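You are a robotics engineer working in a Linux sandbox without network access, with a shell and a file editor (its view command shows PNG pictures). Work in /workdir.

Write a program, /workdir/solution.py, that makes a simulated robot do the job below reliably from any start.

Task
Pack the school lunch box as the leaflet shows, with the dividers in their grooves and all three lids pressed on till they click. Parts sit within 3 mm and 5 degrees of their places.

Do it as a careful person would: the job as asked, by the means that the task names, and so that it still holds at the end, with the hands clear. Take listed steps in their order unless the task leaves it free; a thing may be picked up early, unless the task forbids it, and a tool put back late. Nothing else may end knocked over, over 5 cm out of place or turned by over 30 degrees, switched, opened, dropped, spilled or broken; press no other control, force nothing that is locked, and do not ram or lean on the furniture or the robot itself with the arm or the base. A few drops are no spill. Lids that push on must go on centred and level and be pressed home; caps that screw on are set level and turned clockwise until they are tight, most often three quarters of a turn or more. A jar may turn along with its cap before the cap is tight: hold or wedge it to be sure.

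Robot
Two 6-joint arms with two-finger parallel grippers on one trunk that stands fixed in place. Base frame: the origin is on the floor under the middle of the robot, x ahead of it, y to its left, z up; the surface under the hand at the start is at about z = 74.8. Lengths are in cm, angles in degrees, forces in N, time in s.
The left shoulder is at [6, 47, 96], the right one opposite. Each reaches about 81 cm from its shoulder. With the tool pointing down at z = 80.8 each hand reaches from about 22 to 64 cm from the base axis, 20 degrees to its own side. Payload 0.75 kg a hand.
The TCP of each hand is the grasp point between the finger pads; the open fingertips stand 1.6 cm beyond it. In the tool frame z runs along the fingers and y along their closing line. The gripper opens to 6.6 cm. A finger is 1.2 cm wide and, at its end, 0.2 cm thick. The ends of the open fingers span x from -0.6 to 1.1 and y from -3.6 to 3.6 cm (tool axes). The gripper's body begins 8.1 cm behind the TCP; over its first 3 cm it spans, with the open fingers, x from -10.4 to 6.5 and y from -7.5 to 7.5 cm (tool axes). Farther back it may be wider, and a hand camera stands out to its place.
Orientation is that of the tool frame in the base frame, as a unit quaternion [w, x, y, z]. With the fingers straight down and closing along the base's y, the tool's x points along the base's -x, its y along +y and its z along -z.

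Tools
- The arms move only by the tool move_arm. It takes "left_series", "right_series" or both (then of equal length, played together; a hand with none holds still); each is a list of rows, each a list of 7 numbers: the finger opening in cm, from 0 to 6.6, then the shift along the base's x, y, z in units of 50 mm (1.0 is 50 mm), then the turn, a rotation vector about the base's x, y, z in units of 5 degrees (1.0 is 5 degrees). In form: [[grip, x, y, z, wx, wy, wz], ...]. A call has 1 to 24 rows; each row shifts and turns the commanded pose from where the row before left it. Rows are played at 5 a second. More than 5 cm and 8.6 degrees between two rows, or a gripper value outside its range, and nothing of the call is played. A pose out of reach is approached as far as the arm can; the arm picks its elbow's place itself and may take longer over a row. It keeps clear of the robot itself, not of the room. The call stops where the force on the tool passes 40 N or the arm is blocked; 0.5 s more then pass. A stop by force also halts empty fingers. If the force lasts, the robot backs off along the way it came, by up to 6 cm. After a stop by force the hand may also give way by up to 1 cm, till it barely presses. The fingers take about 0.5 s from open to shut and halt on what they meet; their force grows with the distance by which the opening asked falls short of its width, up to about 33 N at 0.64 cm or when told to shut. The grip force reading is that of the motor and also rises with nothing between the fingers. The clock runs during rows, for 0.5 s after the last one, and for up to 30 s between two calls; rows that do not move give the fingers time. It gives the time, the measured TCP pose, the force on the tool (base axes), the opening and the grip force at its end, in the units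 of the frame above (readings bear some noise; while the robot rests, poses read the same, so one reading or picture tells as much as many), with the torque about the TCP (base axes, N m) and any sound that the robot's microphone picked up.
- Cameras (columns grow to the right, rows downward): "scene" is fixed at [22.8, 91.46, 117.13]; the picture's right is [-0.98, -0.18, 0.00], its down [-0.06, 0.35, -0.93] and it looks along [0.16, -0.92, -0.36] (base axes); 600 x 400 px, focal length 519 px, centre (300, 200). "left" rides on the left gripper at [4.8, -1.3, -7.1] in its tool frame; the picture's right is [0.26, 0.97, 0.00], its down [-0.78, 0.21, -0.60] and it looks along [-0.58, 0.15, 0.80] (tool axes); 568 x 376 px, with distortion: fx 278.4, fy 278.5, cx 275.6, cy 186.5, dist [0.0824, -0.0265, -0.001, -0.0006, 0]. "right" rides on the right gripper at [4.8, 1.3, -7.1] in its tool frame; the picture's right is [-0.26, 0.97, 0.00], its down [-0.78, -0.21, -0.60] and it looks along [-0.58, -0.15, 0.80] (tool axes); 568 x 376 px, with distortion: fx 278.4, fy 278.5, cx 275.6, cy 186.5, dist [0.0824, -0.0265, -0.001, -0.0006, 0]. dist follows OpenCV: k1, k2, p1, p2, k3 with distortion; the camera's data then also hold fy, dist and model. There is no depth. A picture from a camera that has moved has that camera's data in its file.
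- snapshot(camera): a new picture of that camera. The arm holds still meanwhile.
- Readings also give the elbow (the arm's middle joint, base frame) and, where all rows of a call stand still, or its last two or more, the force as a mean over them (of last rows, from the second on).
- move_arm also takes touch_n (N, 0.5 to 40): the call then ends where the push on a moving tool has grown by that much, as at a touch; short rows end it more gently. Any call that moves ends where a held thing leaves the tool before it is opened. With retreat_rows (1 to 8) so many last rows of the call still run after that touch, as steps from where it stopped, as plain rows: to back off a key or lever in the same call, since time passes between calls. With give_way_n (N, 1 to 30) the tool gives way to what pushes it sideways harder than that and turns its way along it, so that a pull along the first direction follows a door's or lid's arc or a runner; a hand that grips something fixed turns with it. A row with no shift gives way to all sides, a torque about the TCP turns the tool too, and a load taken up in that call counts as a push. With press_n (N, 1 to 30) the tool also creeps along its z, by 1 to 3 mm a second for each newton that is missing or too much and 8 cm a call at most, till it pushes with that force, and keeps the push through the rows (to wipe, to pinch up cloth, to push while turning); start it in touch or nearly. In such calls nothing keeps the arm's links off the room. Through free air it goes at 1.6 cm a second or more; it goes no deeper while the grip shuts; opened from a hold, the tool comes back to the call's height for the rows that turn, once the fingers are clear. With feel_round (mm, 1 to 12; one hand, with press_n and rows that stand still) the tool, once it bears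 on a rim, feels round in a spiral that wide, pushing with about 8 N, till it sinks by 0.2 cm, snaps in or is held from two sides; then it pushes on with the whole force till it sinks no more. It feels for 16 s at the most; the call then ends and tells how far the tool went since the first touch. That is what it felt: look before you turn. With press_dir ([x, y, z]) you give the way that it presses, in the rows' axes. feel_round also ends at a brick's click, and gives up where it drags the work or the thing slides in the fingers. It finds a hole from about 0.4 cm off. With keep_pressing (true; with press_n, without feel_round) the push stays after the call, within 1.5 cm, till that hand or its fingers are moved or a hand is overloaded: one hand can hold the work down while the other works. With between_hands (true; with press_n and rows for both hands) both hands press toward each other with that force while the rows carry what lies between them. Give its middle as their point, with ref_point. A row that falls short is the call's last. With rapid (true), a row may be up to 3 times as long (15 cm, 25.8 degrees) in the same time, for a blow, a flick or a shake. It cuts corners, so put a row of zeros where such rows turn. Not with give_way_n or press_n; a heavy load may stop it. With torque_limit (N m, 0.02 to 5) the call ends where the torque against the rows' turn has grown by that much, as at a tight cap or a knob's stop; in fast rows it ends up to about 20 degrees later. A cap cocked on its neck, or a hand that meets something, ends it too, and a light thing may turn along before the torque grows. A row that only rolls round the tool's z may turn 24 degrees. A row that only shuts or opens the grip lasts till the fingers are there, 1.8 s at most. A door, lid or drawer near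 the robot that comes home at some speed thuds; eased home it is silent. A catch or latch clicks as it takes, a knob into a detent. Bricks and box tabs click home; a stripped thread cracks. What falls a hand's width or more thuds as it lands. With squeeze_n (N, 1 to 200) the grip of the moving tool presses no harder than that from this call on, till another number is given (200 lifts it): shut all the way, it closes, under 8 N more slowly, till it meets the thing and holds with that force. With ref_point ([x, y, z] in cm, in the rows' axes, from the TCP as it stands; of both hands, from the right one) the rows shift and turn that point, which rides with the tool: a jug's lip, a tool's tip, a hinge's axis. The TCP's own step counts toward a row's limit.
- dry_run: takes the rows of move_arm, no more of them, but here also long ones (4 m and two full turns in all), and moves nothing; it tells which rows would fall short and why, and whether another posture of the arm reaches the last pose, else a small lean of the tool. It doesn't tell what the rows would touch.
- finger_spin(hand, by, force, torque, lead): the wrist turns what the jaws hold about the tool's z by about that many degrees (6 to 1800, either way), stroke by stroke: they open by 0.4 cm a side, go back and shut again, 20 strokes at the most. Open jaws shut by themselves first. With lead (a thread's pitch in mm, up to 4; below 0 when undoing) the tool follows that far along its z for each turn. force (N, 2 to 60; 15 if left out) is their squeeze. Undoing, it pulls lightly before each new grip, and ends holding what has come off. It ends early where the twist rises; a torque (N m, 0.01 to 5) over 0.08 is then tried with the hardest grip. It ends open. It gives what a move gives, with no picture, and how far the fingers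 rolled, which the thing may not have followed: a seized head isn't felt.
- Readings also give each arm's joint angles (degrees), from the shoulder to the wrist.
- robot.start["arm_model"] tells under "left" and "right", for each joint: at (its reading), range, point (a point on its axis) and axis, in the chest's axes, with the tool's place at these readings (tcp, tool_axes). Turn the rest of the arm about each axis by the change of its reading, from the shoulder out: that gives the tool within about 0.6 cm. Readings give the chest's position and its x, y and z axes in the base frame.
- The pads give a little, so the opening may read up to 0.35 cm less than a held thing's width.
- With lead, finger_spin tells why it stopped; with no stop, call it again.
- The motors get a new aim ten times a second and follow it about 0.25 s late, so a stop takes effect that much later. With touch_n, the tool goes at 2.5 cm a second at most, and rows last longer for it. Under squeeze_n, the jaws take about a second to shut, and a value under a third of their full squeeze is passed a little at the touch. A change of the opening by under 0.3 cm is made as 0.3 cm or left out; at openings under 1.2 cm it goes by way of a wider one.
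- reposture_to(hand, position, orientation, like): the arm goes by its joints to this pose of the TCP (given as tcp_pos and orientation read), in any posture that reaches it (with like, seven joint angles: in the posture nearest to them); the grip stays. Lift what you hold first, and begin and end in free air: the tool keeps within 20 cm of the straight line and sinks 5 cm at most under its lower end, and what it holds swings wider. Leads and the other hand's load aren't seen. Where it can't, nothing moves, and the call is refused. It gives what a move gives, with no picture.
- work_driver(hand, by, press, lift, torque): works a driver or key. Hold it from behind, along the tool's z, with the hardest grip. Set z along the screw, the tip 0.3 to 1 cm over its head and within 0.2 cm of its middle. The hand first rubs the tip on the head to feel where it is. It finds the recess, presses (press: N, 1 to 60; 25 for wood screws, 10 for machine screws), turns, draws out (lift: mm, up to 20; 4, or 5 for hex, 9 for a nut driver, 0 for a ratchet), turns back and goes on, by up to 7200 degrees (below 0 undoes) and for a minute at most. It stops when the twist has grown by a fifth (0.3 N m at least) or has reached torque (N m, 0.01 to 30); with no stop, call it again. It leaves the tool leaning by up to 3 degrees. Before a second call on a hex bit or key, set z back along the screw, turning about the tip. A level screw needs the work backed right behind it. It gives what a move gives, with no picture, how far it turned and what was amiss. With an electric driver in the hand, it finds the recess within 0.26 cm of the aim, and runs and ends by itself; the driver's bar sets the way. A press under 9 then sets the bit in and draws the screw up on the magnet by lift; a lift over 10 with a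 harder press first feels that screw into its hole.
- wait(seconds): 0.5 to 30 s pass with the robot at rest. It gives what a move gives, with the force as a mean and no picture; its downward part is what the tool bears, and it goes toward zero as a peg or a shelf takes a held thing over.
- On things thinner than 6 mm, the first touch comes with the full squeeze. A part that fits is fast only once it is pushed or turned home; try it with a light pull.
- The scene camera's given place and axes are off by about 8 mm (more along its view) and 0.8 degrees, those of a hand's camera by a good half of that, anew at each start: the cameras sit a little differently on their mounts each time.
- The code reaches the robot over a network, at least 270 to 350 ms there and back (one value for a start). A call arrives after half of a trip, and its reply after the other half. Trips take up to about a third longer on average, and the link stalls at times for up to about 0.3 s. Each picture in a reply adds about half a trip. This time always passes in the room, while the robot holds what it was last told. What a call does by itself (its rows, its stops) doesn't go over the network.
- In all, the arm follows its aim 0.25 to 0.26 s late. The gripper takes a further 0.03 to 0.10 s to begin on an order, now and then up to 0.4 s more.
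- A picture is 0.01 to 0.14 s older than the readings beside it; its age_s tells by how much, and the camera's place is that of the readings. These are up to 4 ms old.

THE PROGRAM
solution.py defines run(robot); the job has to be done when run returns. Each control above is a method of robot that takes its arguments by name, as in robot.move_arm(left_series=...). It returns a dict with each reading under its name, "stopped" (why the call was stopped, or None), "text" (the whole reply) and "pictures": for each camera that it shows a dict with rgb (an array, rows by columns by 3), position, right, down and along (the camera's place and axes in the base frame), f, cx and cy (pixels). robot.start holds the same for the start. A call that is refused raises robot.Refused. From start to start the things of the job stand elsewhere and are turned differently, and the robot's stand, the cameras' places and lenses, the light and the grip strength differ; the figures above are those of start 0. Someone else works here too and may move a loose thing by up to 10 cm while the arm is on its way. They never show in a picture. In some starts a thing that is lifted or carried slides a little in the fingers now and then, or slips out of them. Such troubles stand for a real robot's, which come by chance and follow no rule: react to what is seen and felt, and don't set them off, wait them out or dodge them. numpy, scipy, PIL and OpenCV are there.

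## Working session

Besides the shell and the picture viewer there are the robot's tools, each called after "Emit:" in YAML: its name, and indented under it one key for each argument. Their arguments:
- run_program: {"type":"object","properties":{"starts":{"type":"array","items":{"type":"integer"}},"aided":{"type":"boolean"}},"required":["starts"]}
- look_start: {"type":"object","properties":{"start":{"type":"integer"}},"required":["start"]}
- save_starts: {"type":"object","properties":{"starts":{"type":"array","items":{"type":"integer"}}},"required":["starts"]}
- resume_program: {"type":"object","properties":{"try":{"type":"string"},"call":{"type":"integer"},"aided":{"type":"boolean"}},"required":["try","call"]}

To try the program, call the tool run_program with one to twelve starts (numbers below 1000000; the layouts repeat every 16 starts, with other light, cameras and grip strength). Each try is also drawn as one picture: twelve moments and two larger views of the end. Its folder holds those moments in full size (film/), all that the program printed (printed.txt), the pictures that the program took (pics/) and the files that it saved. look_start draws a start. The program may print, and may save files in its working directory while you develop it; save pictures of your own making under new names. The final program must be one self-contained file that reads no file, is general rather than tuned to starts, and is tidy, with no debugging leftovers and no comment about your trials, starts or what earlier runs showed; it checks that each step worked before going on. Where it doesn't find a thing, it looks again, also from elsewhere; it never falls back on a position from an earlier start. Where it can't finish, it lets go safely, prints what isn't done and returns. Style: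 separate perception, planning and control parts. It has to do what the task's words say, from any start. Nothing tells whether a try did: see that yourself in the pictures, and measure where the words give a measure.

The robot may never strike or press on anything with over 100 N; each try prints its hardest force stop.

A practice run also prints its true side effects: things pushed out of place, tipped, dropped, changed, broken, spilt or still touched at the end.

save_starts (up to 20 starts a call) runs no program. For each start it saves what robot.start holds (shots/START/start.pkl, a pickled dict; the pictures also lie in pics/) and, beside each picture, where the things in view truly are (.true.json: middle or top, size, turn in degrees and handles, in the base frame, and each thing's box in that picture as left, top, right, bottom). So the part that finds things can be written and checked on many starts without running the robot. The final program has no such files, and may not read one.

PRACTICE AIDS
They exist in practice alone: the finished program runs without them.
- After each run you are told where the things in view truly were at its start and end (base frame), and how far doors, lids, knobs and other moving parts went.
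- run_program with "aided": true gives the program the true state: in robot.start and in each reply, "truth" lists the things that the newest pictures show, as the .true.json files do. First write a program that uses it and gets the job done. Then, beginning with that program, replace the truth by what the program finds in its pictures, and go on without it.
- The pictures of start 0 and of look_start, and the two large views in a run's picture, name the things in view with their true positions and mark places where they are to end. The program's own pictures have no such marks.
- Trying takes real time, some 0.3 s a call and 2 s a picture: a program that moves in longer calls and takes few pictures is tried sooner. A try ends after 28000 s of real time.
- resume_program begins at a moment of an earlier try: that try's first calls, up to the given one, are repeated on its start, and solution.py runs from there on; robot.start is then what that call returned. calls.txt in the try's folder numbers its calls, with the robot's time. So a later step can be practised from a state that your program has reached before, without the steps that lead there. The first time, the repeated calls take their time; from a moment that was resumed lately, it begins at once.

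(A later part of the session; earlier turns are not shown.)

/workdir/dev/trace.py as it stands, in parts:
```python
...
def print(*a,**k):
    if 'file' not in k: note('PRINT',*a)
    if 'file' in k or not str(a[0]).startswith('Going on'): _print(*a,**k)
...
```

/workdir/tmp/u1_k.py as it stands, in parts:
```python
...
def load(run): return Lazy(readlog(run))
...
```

```bash
cd /workdir && cp backup/final_n.py solution.py; for d in runs/032_*; do echo "== $d"; grep -E "ARRANGE|STATE|PRINT|move_to|REPLY" $d/notes.txt | grep -v "heard: snap" | cut -c1-150 | awk '{k=$0; $1="";$2=""; if(c[$0]++<2) print k}' | tail -n +2 | head -19; done
```

```text
== runs/032_start0
  54   231 ARRANGE yellow pot [ 47.63 -25.97] 141
  78   304 ARRANGED [ 47.62 -25.69  75.98] 141 [[47.5, -25.5, 78.5], 84]
  78   304 ARRANGE yellow pot [57.35 -8.05] 48
  98   367 ARRANGED [57.2  -8.21 74.81] 48 [[56.7, -8.1, 77.4], 83]
 101   383 STATE 83.0 False [57.15 -8.23 74.8 ]
 101   383 STATE 83.0 True [57.15 -8.23 74.8 ]
 101   383 move_to yellow pot P[ 48.5 -27.   76. ] <right c4.1 at[1.52 0.  ] y0 l35 t0,0>
 118   436 STATE 83.0 False [ 48.33 -26.78  76.  ]
 118   436 move_to yellow pot P[ 49.5 -26.   76. ] <right c6.4 at[ 1.9 -0. ] y180 l40 t0,0>
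 134   490 STATE 0.0 False [ 49.5  -25.87  76.  ]
 137   503 ARRANGE purple pot [ 50.27 -18.22] 162
 163   585 ARRANGED [ 50.27 -18.1   75.97] 162 [[49.9, -17.9, 78.6], 83]
 163   585 NO ARRANGEMENT
 167   614 STATE 83.0 False [ 50.25 -18.07  75.99]
 167   614 move_to purple pot P[ 49.5 -17.   76. ] <right c6.2 at[ 1.9 -0. ] y180 l40 t0,0>
 185   667 STATE 0.0 False [ 49.58 -16.91  76.  ]
 188   679 PRINT Giving up: enough.
 190   688 PRINT Not done: long divider, long divider, short divider, short divider, freezer block, sandwich, sandwich, purple pot, yellow pot, purple
== runs/032_start10
  60   268 ARRANGE yellow pot [ 56.93 -38.96] 128
  84   338 ARRANGED [ 57.1  -38.88  76.01] 129 [[56.4, -39.4, 78.5], 84]
  84   338 ARRANGE yellow pot [60.24 -9.93] 108
  95   369  REPLY stopped in row 3 (right hand): the force on the tool passed its limit at 40 N (the readings are from after the stop); the commanded 
  95   369 PRINT Going on after a mishap: the right arm was stopped (stopped in row 3 (right hand): the force on the tool passed its limit at 40 N (th
  95   369 NO ARRANGEMENT
  95   369 PRINT Going on after a mishap: the yellow pot can't be brought to its place.
  95   369 PRINT Going on after a mishap: the yellow pot can't be brought to its place.
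  95   369 PRINT Giving up: cannot recover.
  95   369 PRINT While standing back: the right hand can't be taken away.
  95   369 PRINT Not done: long divider, long divider, short divider, short divider, freezer block, sandwich, sandwich, purple pot, yellow pot, purple
== runs/032_start11
  63   291 ARRANGE yellow pot [ 54.94 -32.53] -54
  83   349 ARRANGED [ 54.81 -32.72  76.01] -54 [[54.1, -33.2, 78.5], 84]
  83   349 ARRANGE yellow pot [ 56.42 -12.04] -16
 101   405 ARRANGED [ 56.38 -11.92  74.8 ] -15 [[55.9, -12.4, 77.3], 84]
 105   423 STATE 83.0 False [ 56.35 -11.91  74.8 ]
 105   423 STATE 83.0 True [ 56.35 -11.91  74.8 ]
 105   423 move_to yellow pot P[ 46.5 -33.   76. ] <right c5.1 at[1.52 0.  ] y0 l35 t0,0>
 122   475 STATE 83.0 False [ 46.57 -32.99  76.  ]
 122   475 move_to yellow pot P[ 52.5 -31.   76. ] <right c6.3 at[ 1.9 -0. ] y180 l40 t0,0>
 138   524 STATE 0.0 False [ 52.54 -31.01  76.  ]
 141   536 ARRANGE purple pot [ 53.49 -22.37] -54
 166   604 ARRANGED [ 54.1  -22.44  76.02] -54 [[53.5, -22.9, 78.6], 83]
 166   604 ARRANGE purple pot [ 43.72 -32.29] -28
 189   672 ARRANGED [ 44.11 -31.98  75.98] -28 [[43.4, -32.3, 78.5], 180]
 192   687 STATE 180.0 False [ 44.13 -31.98  75.99]
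 192   687 move_to purple pot P[ 43.5 -36.   76. ] <right c8.2 at[ 0.39 -0.  ] y180 l45 t-90,0>
 212   746 STATE 83.0 False [ 43.66 -36.11  76.  ]
 212   746 move_to purple pot P[ 43.5 -36.   76. ] <right c6.6 at[ 1.9 -0. ] y180 l40 t0,0>
 227   793 STATE 0.0 False [ 43.48 -36.13  76.  ]
== runs/032_start13
  54   226 ARRANGE yellow pot [ 46.56 -18.7 ] -118
  76   296 ARRANGED [ 46.44 -18.71  75.99] -119 [[46.6, -18.8, 78.6], 83]
  76   296 ARRANGE yellow pot [ 50.55 -17.48] 2
  96   355 ARRANGED [ 50.47 -17.32  75.98] 3 [[50.6, -17.4, 78.5], 84]
 100   374 STATE 83.0 False [ 50.42 -17.31  76.  ]
 100   374 move_to yellow pot P[ 48. -11.  76.] <right c14.8 at[2.2 0. ] y0 l-5 t0,0>
 115   424 STATE 0.0 False [ 48.   -11.09  76.  ]
 119   441 ARRANGE purple pot [ 48.53 -23.91] 89
 137   499 ARRANGED [ 48.39 -23.77  75.99] 89 [[48.5, -23.8, 78.5], 84]
 137   499 ARRANGE purple pot [ 40.84 -18.11] -167
 161   573 ARRANGED [ 40.69 -18.21  75.99] -167 [[40.9, -18.2, 78.5], 180]
 164   587 STATE 180.0 False [ 40.71 -18.21  75.99]
 164   587 move_to purple pot P[ 41. -18.  76.] <right c8.2 at[ 0.39 -0.  ] y180 l45 t-75,0>
 181   640 STATE 83.0 False [ 41.06 -18.    76.  ]
 181   640 move_to purple pot P[54.   3.  74.8] <right c9.7 at[2.34 0.  ] y0 l-15 t0,0>
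 198   696 STATE 0.0 False [54.07  2.96 74.8 ]
 204   717 PRINT Giving up: enough.
 205   722 PRINT Not done: long divider, long divider, short divider, short divider, freezer block, sandwich, sandwich, purple pot, yellow pot, purple
== runs/032_start27
  65   301 ARRANGE yellow pot [ 48.6  -34.89] 60
  84   358 ARRANGED [ 48.67 -35.    75.99] 59 [[47.9, -35.5, 78.5], 84]
  84   358 ARRANGE yellow pot [ 62.46 -11.89] -52
 102   418 ARRANGED [ 62.24 -11.96  74.78] -51 [[61.6, -12.6, 77.4], 83]
 106   434 STATE 83.0 False [ 62.18 -11.95  74.8 ]
 106   434 STATE 83.0 True [ 62.18 -11.95  74.8 ]
 106   434 move_to yellow pot P[ 43.5 -36.   76. ] <right c15.1 at[ 1.52 -0.5 ] y-10 l32 t0,0>
 126   499 STATE 83.0 False [ 43.45 -36.1   76.  ]
 126   499 move_to yellow pot P[ 52.5 -31.   76. ] <right c6.4 at[ 1.9 -0. ] y180 l40 t0,0>
 142   555 STATE 0.0 False [ 52.52 -31.12  76.  ]
 146   567 ARRANGE purple pot [ 44.32 -33.52] -149
 152   582 ARRANGE purple pot [ 45.62 -38.38] 54
 174   648 ARRANGED [ 45.75 -38.47  76.01] 54 [[44.9, -38.9, 78.6], 83]
 174   648 ARRANGE purple pot [ 45.35 -34.8 ] 131
 193   709 ARRANGED [ 45.3  -34.88  75.98] 131 [[44.5, -35.3, 78.5], 180]
 196   724 STATE 180.0 False [ 45.32 -34.91  75.99]
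 196   724 move_to purple pot P[ 43.5 -36.   76. ] <right c8.3 at[ 0.39 -0.  ] y180 l45 t-120,0>
 213   783 STATE 83.0 False [ 43.47 -35.95  76.  ]
 213   783 move_to purple pot P[ 53.5 -20.   76. ] <right c6.8 at[ 1.82 -0.  ] y180 l35 t0,0>
== runs/032_start4
  58   244 ARRANGE yellow pot [ 49.31 -24.57] -102
  77   307 ARRANGED [ 49.13 -24.64  76.01] -101 [[49.0, -25.2, 78.6], 83]
  77   307 NO ARRANGEMENT
  81   332 STATE 83.0 False [ 49.16 -24.66  76.01]
  81   332 move_to yellow pot P[50.  -7.  74.8] <right c6.4 at[ 1.82 -0.  ] y180 l35 t0,0>
  99   387 STATE 0.0 False [50.12 -6.92 74.8 ]
 103   404 ARRANGE purple pot [ 49.66 -22.18] -83
 121   461 ARRANGED [ 49.66 -22.25  75.99] -83 [[49.5, -22.9, 78.5], 84]
 121   461 ARRANGE purple pot [ 43.52 -31.37] -121
 146   540 ARRANGED [ 43.48 -31.48  75.97] -121 [[43.2, -32.0, 78.5], 180]
 149   553 STATE 180.0 False [ 43.43 -31.52  75.99]
 149   553 move_to purple pot P[ 40. -30.  76.] <right c8.3 at[ 0.39 -0.  ] y180 l45 t-45,0>
 169   613 STATE 83.0 False [ 40.14 -29.93  76.  ]
 169   613 move_to purple pot P[31.  18.  74.8] <right c9.2 at[ 1.9 -0. ] y180 l40 t0,0>
 188   672 STATE 0.0 False [31.01 18.04 74.8 ]
 194   695 PRINT Giving up: enough.
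 195   700 PRINT Not done: long divider, long divider, short divider, short divider, freezer block, sandwich, sandwich, purple pot, yellow pot, purple
== runs/032_start8
  54   246 ARRANGE yellow pot [ 50.41 -30.14] 111
  73   308 ARRANGED [ 50.5  -30.15  76.01] 111 [[50.4, -30.4, 78.6], 83]
  73   308 ARRANGE yellow pot [54.87 -8.35] 85
  92   371 ARRANGED [54.97 -8.25 74.79] 86 [[54.9, -8.5, 77.3], 84]
  95   387 STATE 83.0 False [54.97 -8.25 74.8 ]
  95   387 STATE 83.0 True [54.97 -8.25 74.8 ]
  95   387 move_to yellow pot P[ 49.5 -28.   76. ] <right c6.5 at[1.78 0.17] y2 l20 t0,0>
 113   446 STATE 83.0 False [ 49.41 -27.84  76.  ]
 113   446 move_to yellow pot P[ 48.5 -36.   76. ] <right c6.4 at[ 1.82 -0.  ] y180 l35 t0,0>
 134   510 STATE 0.0 False [ 48.74 -35.86  76.  ]
 138   524 ARRANGE purple pot [ 49.03 -21.16] -159
 147   550  REPLY stopped in row 5 (right hand): the held thing left the tool; the commanded pose is now the measured one
 148   551 PRINT Going on after a mishap: the purple pot slipped out of the fingers.
 148   551 PRINT Giving up: lost while arranging.
 149   555 PRINT Not done: long divider, long divider, short divider, short divider, freezer block, sandwich, sandwich, purple pot, yellow pot, purple
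== runs/032_start9
  64   278 ARRANGED [ 46.97 -31.83  76.01] -89 [[47.0, -32.0, 78.5], 84]
  64   278 ARRANGE yellow pot [52.36 -9.36] 2
  83   343 ARRANGED [52.34 -9.39 74.83] 1 [[52.1, -9.5, 77.4], 83]
  86   358 STATE 83.0 False [52.32 -9.3  74.8 ]
  86   358 STATE 83.0 True [52.32 -9.3  74.8 ]
  86   358 move_to yellow pot P[ 47.5 -28.   76. ] <right c3.1 at[1.61 0.  ] y0 l30 t0,0>
 105   416 STATE 83.0 False [ 47.62 -27.99  76.  ]
 105   416 move_to yellow pot P[ 50.5 -19.   74.8] <right c6.4 at[ 1.9 -0. ] y180 l40 t0,0>
 127   484 STATE 0.0 False [ 50.63 -18.79  74.8 ]
 131   498 ARRANGE purple pot [ 45.48 -30.86] -102
 153   570 ARRANGED [ 45.49 -30.91  75.99] -101 [[45.4, -31.0, 78.6], 83]
 153   570 ARRANGE purple pot [ 50.94 -29.65] 99
 173   636 ARRANGED [ 50.89 -29.47  75.99] 99 [[50.8, -29.6, 78.5], 180]
 176   651 STATE 180.0 False [ 50.92 -29.47  75.99]
 176   651 move_to purple pot P[ 48.5 -35.   76. ] <right c8.2 at[ 0.39 -0.  ] y180 l45 t-105,0>
 196   715 STATE 83.0 False [ 48.58 -35.1   76.  ]
 196   715 move_to purple pot P[ 46.5 -29.   76. ] <right c6.4 at[ 1.9 -0. ] y180 l40 t0,0>
 212   768 STATE 0.0 False [ 46.83 -28.97  76.  ]
 216   782 PRINT Giving up: enough.
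```

```bash
cd /workdir && awk '/ARRANGE yellow/{n++} n>=2' runs/032_start10/notes.txt | cut -c1-260 | head -60
```

```text
  84   338 ARRANGE yellow pot [60.24 -9.93] 108
  84   338 take yellow pot <right c9.9 at[0.94 0.24] y-176 l-19 t0,0>
  91   357    grip right 0 -> 5.2 8.9
  92   360    #39 r yellow pot True 108/134 v1.00 true [ 15.35 -37.04   5.5 ] foot 2.0 y40 t84 est [ 15.53 -36.89   5.8 ] y130.0 t3.3
  92   360 set_down right goal[60.24 -9.93 74.8 ] 2.0
  95   369  REPLY stopped in row 3 (right hand): the force on the tool passed its limit at 40 N (the readings are from after the stop); the commanded pose is now the measured one
  95   369 !! set_down Trouble('the right arm was stopped (stopped in row 3 (right hand): the force on the tool passed its limit at 40 N (the readings are from after the stop); the commanded pose is now the measured one)')
  95   369 PRINT Going on after a mishap: the right arm was stopped (stopped in row 3 (right hand): the force on the tool passed its limit at 40 N (the readings are from after the stop); the commanded pose is now the measured one).
  95   369 NO ARRANGEMENT
  95   369 put_back right
  95   369  set_down right goal[ 38.13 -16.98  74.8 ] 2.0
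  95   369  !! set_down Trouble("the yellow pot can't be brought to its place")
  95   369 !! put_back Trouble("the yellow pot can't be brought to its place")
  95   369 PRINT Going on after a mishap: the yellow pot can't be brought to its place.
  95   369 put_back right
  95   369  set_down right goal[ 38.13 -16.98  74.8 ] 2.0
  95   369  !! set_down Trouble("the yellow pot can't be brought to its place")
  95   369 !! put_back Trouble("the yellow pot can't be brought to its place")
  95   369 PRINT Going on after a mishap: the yellow pot can't be brought to its place.
  95   369 put_back right
  95   369  set_down right goal[ 38.13 -16.98  74.8 ] 2.0
  95   369  !! set_down Trouble("the yellow pot can't be brought to its place")
  95   369 !! put_back Trouble("the yellow pot can't be brought to its place")
  95   369 PRINT Going on after a mishap: the yellow pot can't be brought to its place.
  95   369 put_back right
  95   369  set_down right goal[ 38.13 -16.98  74.8 ] 2.0
  95   369  !! set_down Trouble("the yellow pot can't be brought to its place")
  95   369 !! put_back Trouble("the yellow pot can't be brought to its place")
  95   369 PRINT Going on after a mishap: the yellow pot can't be brought to its place.
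  95   369 put_back right
  95   369  set_down right goal[ 38.13 -16.98  74.8 ] 2.0
  95   369  !! set_down Trouble("the yellow pot can't be brought to its place")
  95   369 !! put_back Trouble("the yellow pot can't be brought to its place")
  95   369 PRINT Going on after a mishap: the yellow pot can't be brought to its place.
  95   369 put_back right
  95   369  set_down right goal[ 38.13 -16.98  74.8 ] 2.0
  95   369  !! set_down Trouble("the yellow pot can't be brought to its place")
  95   369 !! put_back Trouble("the yellow pot can't be brought to its place")
  95   369 PRINT Going on after a mishap: the yellow pot can't be brought to its place.
  95   369 put_back right
  95   369  set_down right goal[ 38.13 -16.98  74.8 ] 2.0
  95   369  !! set_down Trouble("the yellow pot can't be brought to its place")
  95   369 !! put_back Trouble("the yellow pot can't be brought to its place")
  95   369 PRINT Going on after a mishap: the yellow pot can't be brought to its place.
  95   369 put_back right
  95   369  set_down right goal[ 38.13 -16.98  74.8 ] 2.0
  95   369  !! set_down Trouble("the yellow pot can't be brought to its place")
  95   369 !! put_back Trouble("the yellow pot can't be brought to its place")
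  95   369 PRINT Going on after a mishap: the yellow pot can't be brought to its place.
  95   369 put_back right
  95   369  set_down right goal[ 38.13 -16.98  74.8 ] 2.0
  95   369  !! set_down Trouble("the yellow pot can't be brought to its place")
  95   369 !! put_back Trouble("the yellow pot can't be brought to its place")
  95   369 PRINT Going on after a mishap: the yellow pot can't be brought to its place.
  95   369 put_back right
  95   369  set_down right goal[ 38.13 -16.98  74.8 ] 2.0
  95   369  !! set_down Trouble("the yellow pot can't be brought to its place")
  95   369 !! put_back Trouble("the yellow pot can't be brought to its place")
  95   369 PRINT Going on after a mishap: the yellow pot can't be brought to its place.
  95   369 put_back right
```

View /workdir/runs/032_start10/film.png

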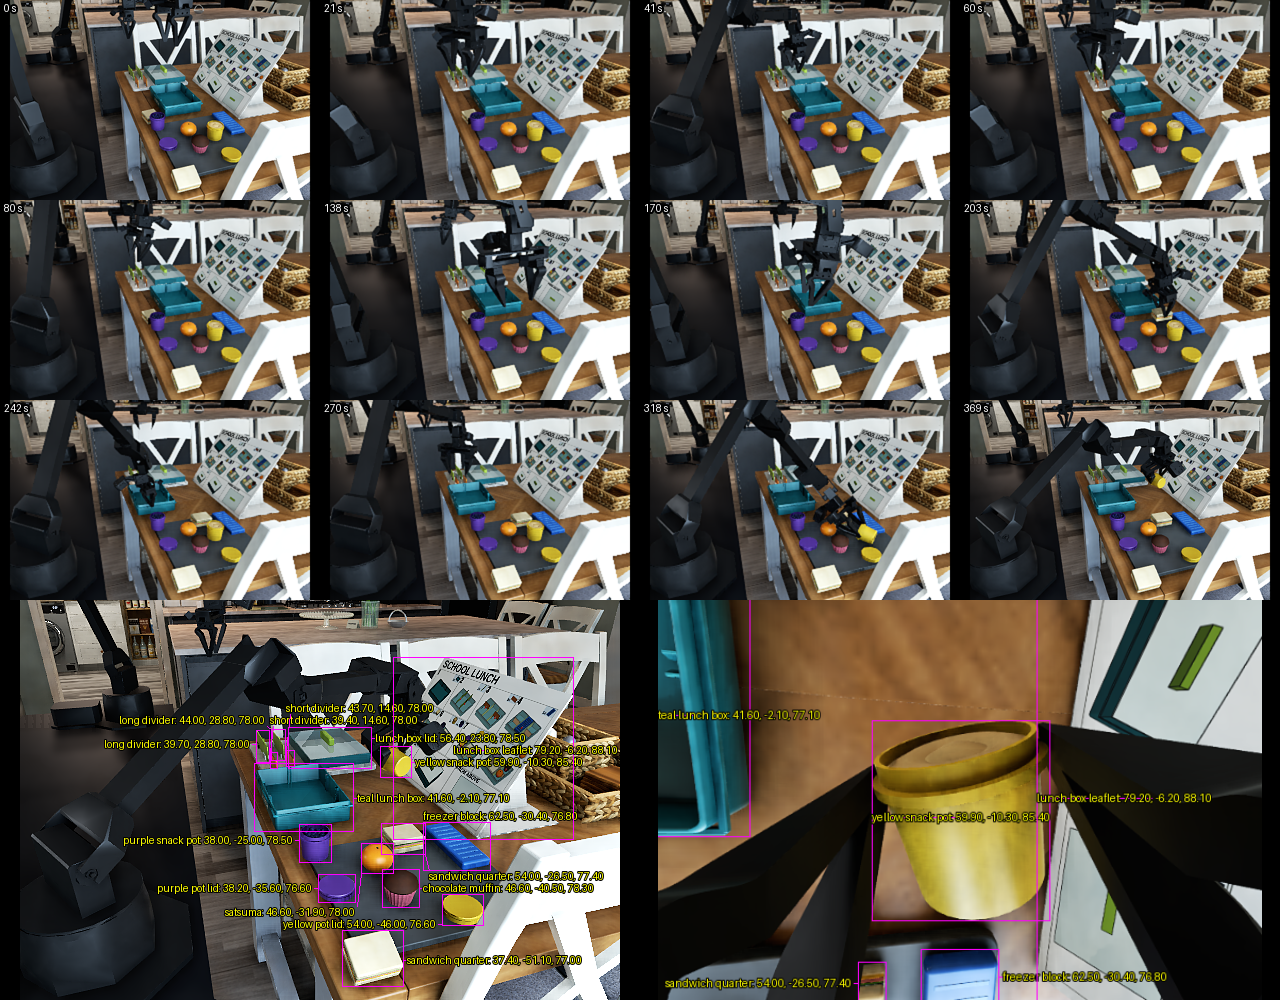

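```bash
cd /workdir && grep -n "    def carry" -A36 src/i_skills.py | head -60; grep -n "^class Mover" -A150 src/i_skills.py | sed -n 1,150p; python - <<'EOF'
import pickle,numpy as np
np.set_printoptions(precision=1,suppress=True,linewidth=200)
m=pickle.load(open('/workdir/runs/032_start10/moves.pkl','rb'))
for r in m[-3:]:
    print({k:v for k,v in r.items() if k not in('terms','commands')}); print(r.get('commands'))
EOF
```

```text
393:    def carry(self, arm, goal, offset):
394-        """Take the held thing to a pose in a goal's frame, where the other hand can watch it."""
395-        thing, box = arm.hand.held, self.scene.box
396-        for attempt in range(4):
397-            tool = goal.pose @ offset @ inverse(thing.local)
398-            if not within_reach(arm.side, tool):
399-                break
400-            self.mover.travel(arm, shifted(tool, Z * max(self.mover.cruising_height(arm, tool) - tool[2, 3], 0)))
401-            sights = [apply(goal.pose @ offset, thing.kind.wire)]
402-            sights += [apply(box.pose, BOX.wire)] * (thing.kind is BOX_LID)
403-            watcher = goal.base and self.post(arm, np.vstack(sights)[::10])
404-            sightings = box.sightings
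405-            self.watch(arm, watcher)
406-            tool = goal.pose @ offset @ inverse(thing.local)
407-            if not goal.base and in_the_way(self.scene, footprint(thing.kind, goal.pose)):
408-                break
409-            if goal.base and box.sightings == sightings and not attempt:
410-                self.inspect(box)
411-            elif np.linalg.norm((tool - arm.pose)[:2, 3]) < 1.5:
412-                self.mover.go(arm, tool)
413-                return watcher
414-        raise Trouble(f"the {thing.kind.name} can't be brought to its place")
415-
416-    def let_go(self, arm, goal, fall):
417-        """Open the fingers a little and draw them up; the thing is then believed at its goal's height."""
418-        thing = arm.hand.held
419-        off = step_of(inverse(goal.pose) @ thing.pose) * [1, 1, 0, 0, 0, 1]
420-        arm.set_grip(arm.release, 5)
421-        arm.hand.held = None
422-        slack = 0.14 + 0.1 * fall
423-        self.scene.belief.reset(thing, goal.base, goal.local @ nudge(off), [slack, slack, 0.06, 0.7, 0.7, 1 + fall])
424-        if thing.kind in LIDS and goal.base:
425-            self.unsettle(thing)
426-        self.mover.go(arm, shifted(arm.pose, Z * 3.0), 0.7)
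427-        self.mover.rise(arm)
428-
429-    def unsettle(self, lid):
18:class Mover:
19-    """Moves the two arms about without touching anything, and takes their pictures."""
20-    DETOURS = [(0, 0), (0.25, 0), (0.5, 0), (0.25, 6), (0.6, 8), (1, 10)]  # by what share drawn in, and how far lifted
21-
22-    def __init__(self, robot, scene):
23-        self.robot, self.scene = robot, scene
24-        self.arms = {side: Arm(robot, hand) for side, hand in scene.hands.items()}
25-        self.bumps = []
26-
27-    def check(self, arm, stopped):
28-        if stopped and "left the tool" in stopped and arm.hand.held:
29-            self.miss_load(arm)
30-        if stopped:
31-            self.bumps.append(arm.pose[:3, 3])
32-            raise Trouble(f"the {arm.side} arm was stopped ({stopped})")
33-
34-    def miss_load(self, arm):
35-        """The held thing is gone: it will have to be looked for."""
36-        thing, arm.hand.held = arm.hand.held, None
37-        self.scene.belief.attach(thing, None)
38-        thing.lose()
39-        raise Trouble(f"the {thing.kind.name} slipped out of the fingers")
40-
41-    def go(self, arm, tool, pace=1.0):
42-        self.check(arm, arm.go(tool, pace))
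43-
44-    def arrive(self, arm, tool, pace, free=True, tolerance=0.12):
45-        """Go to a pose, and again while the readings tell that the soft joints fell short of it."""
46-        for _ in range(4):
47-            self.check(arm, arm.go(tool, pace, free=free))
48-            miss = (arm.pose - tool)[:3, 3]
49-            if np.linalg.norm(miss[:2]) < tolerance and abs(miss[2]) < (0.2 if free else 0.4):
50-                return
51-        if free and np.linalg.norm(miss) > 0.6:
52-            raise Trouble(f"the {arm.side} hand doesn't get to its aim")
53-
54-    def cruising_height(self, arm, tool):
55-        """The TCP's height at which the hand and its load pass over everything."""
56-        tops = [apply(thing.pose, thing.kind.wire)[:, 2].max() for thing in self.scene.known()
57-                if not self.scene.holder(thing)]
58-        points = np.vstack([solid.corners for solid in gripper(OPEN)])
59-        if arm.hand.held:
60-            points = np.vstack([points, apply(arm.hand.held.local, arm.hand.held.kind.wire)])
61-        return max(tops + [TABLE + 6.2]) + 1.8 - (points @ tool[2, :3]).min()
62-
63-    def rise(self, arm, height=0.0):
64-        height = max(height, self.cruising_height(arm, arm.pose))
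65-        stopped = arm.pose[2, 3] < height - 0.5 and arm.go(shifted(arm.pose, Z * (height - arm.pose[2, 3])), 1.5)
66-        if arm.adrift and arm.pose[2, 3] > height - 3:
67-            arm.anchor()
68-        self.check(arm, stopped)
69-
70-    def make_ready(self, arm):
71-        """Lift a hand clear and, if it is empty, open it so that its camera sees well."""
72-        self.rise(arm)
73-        if not arm.hand.held and arm.grip < OPEN:
74-            arm.set_grip(OPEN, squeeze_n=200)
75-
76-    def travel(self, arm, tool):
77-        """Go up, over and down to a pose; the other arm makes way if it has to."""
78-        height = max(self.cruising_height(arm, arm.pose), self.cruising_height(arm, tool))
79-        self.rise(arm, height)
80-        over = shifted(tool, Z * max(0, height - tool[2, 3]))
81-        idle = self.arms[other(arm.side)]
82-        if not self.keeps_off(arm, (self.route(arm, over) or []) + [tool]):
83-            self.park(idle)
84-        self.fly(arm, over)
85-        if over[2, 3] > tool[2, 3]:
86-            self.go(arm, tool, 1.5)
87-
88-    def keeps_off(self, arm, path):
89-        idle = self.arms[other(arm.side)]
90-        return all(arms_apart(arm.side, step, idle.side, idle.pose) for step in path[::-2])
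91-
92-    def route(self, arm, goal):
93-        """A free way to a pose, be it direct, curved, with the hand drawn in first or higher up; or None."""
94-        obstacles, home = Obstacles(self.scene), SHOULDERS[arm.side] + (32, -8 * np.sign(SHOULDERS[arm.side][1]), 0)
95-        for (share, lift), bulge in itertools.product(self.DETOURS, (0, 9)):
96-            ends = [shifted(end, share * (home - end[:3, 3]) * [1, 1, 0] + Z * lift) for end in (arm.pose, goal)]
97-            middle = sweep(arm.side, *ends, bulge)
98-            if middle and all(obstacles.clearance(step, OPEN) > 0.3 for step in middle[1:-1:2]):
99-                path = line(arm.pose, ends[0])[:-1] + middle + line(ends[1], goal)[1:]
100-                if np.abs(np.diff([joints_for(arm.side, step) for step in path], axis=0)).max() < 60:
101-                    return path
102-        return None
103-
104-    def fly(self, arm, goal):
105-        path = self.route(arm, goal)
106-        if path is None:
107-            raise Trouble(f"the {arm.side} arm has no free way")
108-        self.check(arm, arm.follow(path, 2.5 if arm.hand.held else 3.5))
109-
110-    def park(self, arm):
111-        home = plan_park(arm.hand)
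112-        if gap(arm.pose, home)[0] > 2:
113-            self.rise(arm)
114-            self.fly(arm, home)
115-
116-    def view(self, arm):
117-        picture = Picture(self.robot.snapshot(camera=arm.side)["pictures"][arm.side], arm.hand.warmth)
118-        arm.read_camera(picture)
119-        self.scene.belief.doubt(arm.hand.flex, [0.03, 0.03, 0.03, 0.06, 0.06, 0.06])
120-        return View(self.scene, picture, arm.hand.camera)
121-
122-    def view_from(self, arm, tool):
123-        """The view from a pose, or None if the arm can't get there."""
124-        if (posture_cost(arm.side, tool, 0) > 4 or tool[2, 3] < self.cruising_height(arm, tool) + 1
125-                or Obstacles(self.scene).clearance(tool, OPEN) < 1):
126-            return None
127-        self.make_ready(arm)
128-        if self.route(arm, tool) is None:
129-            return None
130-        self.travel(arm, tool)
131-        return self.view(arm)
132-
133-
134-class Surveyor:
135-    """Finds the things, and how the arms' readings are off."""
136-    ROUND_THE_BOX = [(34, 5, 10), (26, 37, 5), (26, -38, 10), (30, -13, -10), (24, 0, 25), (32, 42, 22),
137-                     (27, 17, -5), (30, -53, 20), (33, -23, 25), (34, 0, 25), (30, 17, 28), (38, 0, 25),
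138-                     (37, 20, 30), (37, -20, 30), (43, 0, 22), (43, 30, 25), (43, -30, 25)]
139-
140-    def __init__(self, mover):
141-        self.mover, self.scene = mover, mover.scene
142-        self.middle, self.blank = None, mover.scene.belief.save()
143-
144-    def begin(self):
145-        for arm in self.mover.arms.values():
146-            self.mover.park(arm)
147-        first = self.find_box()
148-        self.start_afresh()
149-        for side in (first, other(first)):
150-            self.calibrate(self.mover.arms[side])
151-        self.middle = self.scene.box.place
152-        table_map, views, kept = TableMap(), self.views(self.scene.parts), []
153-        for view, target in views:
154-            table_map.add(view)
155-            kept.append((view, target))
156-            if len(kept) > 5 and self.scene.settle_mats(table_map):
157-                census = Census(self.scene, self.scene.parts)
158-                return any(census.add(*entry) for entry in itertools.chain(kept, views))
159-        raise Trouble("the board and the tray aren't to be seen")
160-
161-    def find_box(self):
162-        box = self.scene.box
163-        box.sightings = 0
164-        for (x, y), swing, side in itertools.product([(46, 0), (46, 20), (46, -20), (58, 0), (34, 0)], (0, 35), SIDES):
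165-            arm = self.mover.arms[side]
166-            view = self.mover.view_from(arm, viewpoint(arm.hand, np.array([x, y, TABLE]), 42, swing, 12, 150))
167-            if view and self.scene.search(view, box, np.array([x, y]), 35):
{'side': 'right', 'call': 92, 'start': array([-2. , 40.5, 81.4, 34. , 62.5, 34.8]), 'target': array([-2. , 35.6, 79.5, 32.3, 68.3, 38.7]), 'free': True, 'pace': 1.5, 'held': 'yellow pot', 'end': array([-1.9, 35.6, 79.6, 32.1, 68.4, 38.8]), 'stopped': None, 'force': [9.7, -0.5, -1.1]}
[[-1.9 36.2 81.6 33.7 62.9 35.6]
 [-1.9 34.8 81.2 33.2 64.4 36.7]
 [-1.9 33.4 80.6 32.7 66.1 37.8]
 [-1.9 32.6 80.2 32.4 67.1 38.4]
 [-1.9 32.2 80.  32.3 67.6 38.8]
 [-1.9 32.1 79.9 32.2 67.9 38.9]
 [-1.9 32.1 79.9 32.2 67.9 38.9]
 [-1.9 32.1 79.9 32.2 67.9 38.9]
 [-1.9 33.3 80.2 32.4 67.7 38.6]]
{'side': 'right', 'call': 93, 'start': array([-1.9, 35.6, 79.6, 32.1, 68.4, 38.8]), 'target': array([ 29.4,  60.1,  32.2,  18.2,  70.4, 101.4]), 'free': True, 'pace': 2.5, 'held': 'yellow pot', 'end': array([ 29.3,  60.8,  31.1,  18.6,  70.8, 101.4]), 'stopped': None, 'force': [15.6, 9.1, -0.4]}
[[ -0.2  33.4  79.7  32.3  66.6  41.2]
 [  2.7  35.   79.1  32.2  64.9  45.6]
 [  5.6  35.5  77.9  31.7  63.4  50.2]
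 [  8.4  36.3  76.4  31.1  62.1  55.1]
 [ 11.2  37.4  74.3  30.3  61.1  60.1]
 [ 14.   38.7  71.7  29.3  60.4  65.2]
 [ 16.7  40.4  68.5  28.   60.1  70.5]
 [ 19.2  42.4  64.7  26.6  60.1  76. ]
 [ 21.8  44.7  60.2  24.9  61.   81.5]
 [ 24.2  47.6  54.6  23.1  62.2  87.2]
 [ 26.4  51.1  47.7  21.2  64.2  92.8]
 [ 28.3  54.9  40.3  19.6  66.8  97.7]
 [ 29.1  57.2  35.9  18.8  68.6  99.9]
 [ 29.5  58.3  33.6  18.4  69.5 101. ]
 [ 29.7  58.8  32.5  18.2  69.9 101.6]
 [ 29.7  58.8  32.5  18.2  69.9 101.6]
 [ 29.7  58.8  32.5  18.2  69.9 101.6]
 [ 29.5  57.4  32.9  18.4  69.7 101.2]]
{'side': 'right', 'call': 94, 'start': array([ 29.3,  60.8,  31.1,  18.6,  70.8, 101.4]), 'target': array([ 29.4,  60. ,  32.3,  18.2,  70.2, 101.3]), 'free': True, 'pace': 1.5, 'held': 'yellow pot', 'end': array([ 29.3,  60. ,  32.4,  18.8,  69.9, 101.2]), 'stopped': 'stopped in row 3 (right hand): the force on the tool passed its limit at 40 N (the readings are from after the stop); the commanded pose is now the measured one', 'force': [12.9, 7.5, 3.4]}
[[ 29.5  55.9  33.   18.3  69.5 101.2]
 [ 29.7  55.6  33.3  18.1  69.4 101.2]
 [ 29.7  55.5  33.5  18.1  69.3 101.2]
 [ 29.7  55.5  33.5  18.1  69.3 101.2]
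 [ 29.7  55.5  33.5  18.1  69.3 101.2]
 [ 29.5  57.   33.2  18.3  69.5 101.2]]
```

```bash
cd /workdir && export OMP_NUM_THREADS=1 OPENBLAS_NUM_THREADS=1; (timeout 260 python dev/topple.py 12 16; K=m timeout 200 python dev/topple.py 10 14) > tmp/a.txt 2>&1 & cd /workdir; export OMP_NUM_THREADS=1 OPENBLAS_NUM_THREADS=1; (timeout 260 python dev/topple.py 1 16; UP=1 timeout 200 python dev/topple.py 11 14) > tmp/b.txt 2>&1; wait; grep -hE "FAIL|good|Error|Traceback" tmp/a.txt tmp/b.txt | cut -c1-260; wc -l tmp/a.txt tmp/b.txt; diff <(cat src/*.py) backup/final_n.py
```

```text
12 [69. -4.] 317 FAIL 5s 5 tr DRAG[48. 13.] l0/l-0 | DRAG[52. 13.] l0/l5 | DRAG[54.  7.] l1/l15 | DRAG[54. 10.] l1/l15
12 [62. -2.] 29 FAIL 7s 7 tr DRAG[48. 13.] l0/l-0 | DRAG[52. 13.] l0/l5
12 [67. -2.] 87 FAIL 5s 5 tr DRAG[48. 13.] l0/l-0 | DRAG[52. 13.] l0/l5 | DRAG[54.  7.] l1/l15 | DRAG[54. 10.] l1/l15
good 13 of 16
10 [64. -8.] 122 FAIL 7s 5 tr DRAG[40. -5.] r1/l-5 | DRAG[44. -2.] r1/l-5 | DRAG[44. -5.] r2/l-5 | DRAG[46. -2.] r2/l-5
good 16 of 16
11 [65. -3.] 123 FAIL 10s 5 tr DRAG[40. -4.] l1/l10 | DRAG[44. -4.] l1/l15 | DRAG[40.  3.] l1/l15 | DRAG[48. -4.] r2/l-5 | DRAG[48. -1.] r2/l-10
good 13 of 14
  27 tmp/a.txt
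  32 tmp/b.txt
  59 total
755,760d754
<     def stranded(self):
<         """The same lying kind where it can't be righted, so that it first has to be laid down elsewhere."""
<         kind = copy.copy(self)
<         kind.righted = self
<         return kind
< 
817d810
< STRANDED_CUPS = {kind: kind.stranded() for kind in LYING_CUPS}
1416c1409
<     def lying(self, frame, askew=(0,)):
---
>     def lying(self, frame):
1419,1420c1412
<         return Grip(self.width, z, 0.7, spots=[(x, 0, 0), (x, 0, 180)], squeeze=self.squeeze, spare=self.spare,
<                     askew=askew)
---
>         return Grip(self.width, z, 0.7, spots=[(x, 0, 0), (x, 0, 180)], squeeze=self.squeeze, spare=self.spare)
1446d1437
< GRIPS.update({kind: GRIPS[kind.upright].lying(kind.frame, range(-30, 31, 10)) for kind in STRANDED_CUPS.values()})
1576c1567
<         costs.append(lean_cost(lean) + off_centre + abs(askew) * (0.2 if kind in STRANDED_CUPS.values() else 1))
---
>         costs.append(lean_cost(lean) + off_centre + abs(askew))
3132,3134d3122
<         if thing.kind in STRANDED_CUPS:
<             scene.recast(thing, STRANDED_CUPS[thing.kind])
<             return True
```

```bash
cd /workdir && cat src/*.py > solution.py && cp solution.py backup/final_o.py && rm -rf backup/src_o && cp -r src backup/src_o && awk 'length>120' solution.py | wc -l && python dev/unused.py; python -c "import solution"; rm -rf __pycache__; grep -cE "truth|open\(|np\.load|pickle|imwrite|TR\.|note\(" solution.py
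```

```text
0
def run
undefined set()
0
```

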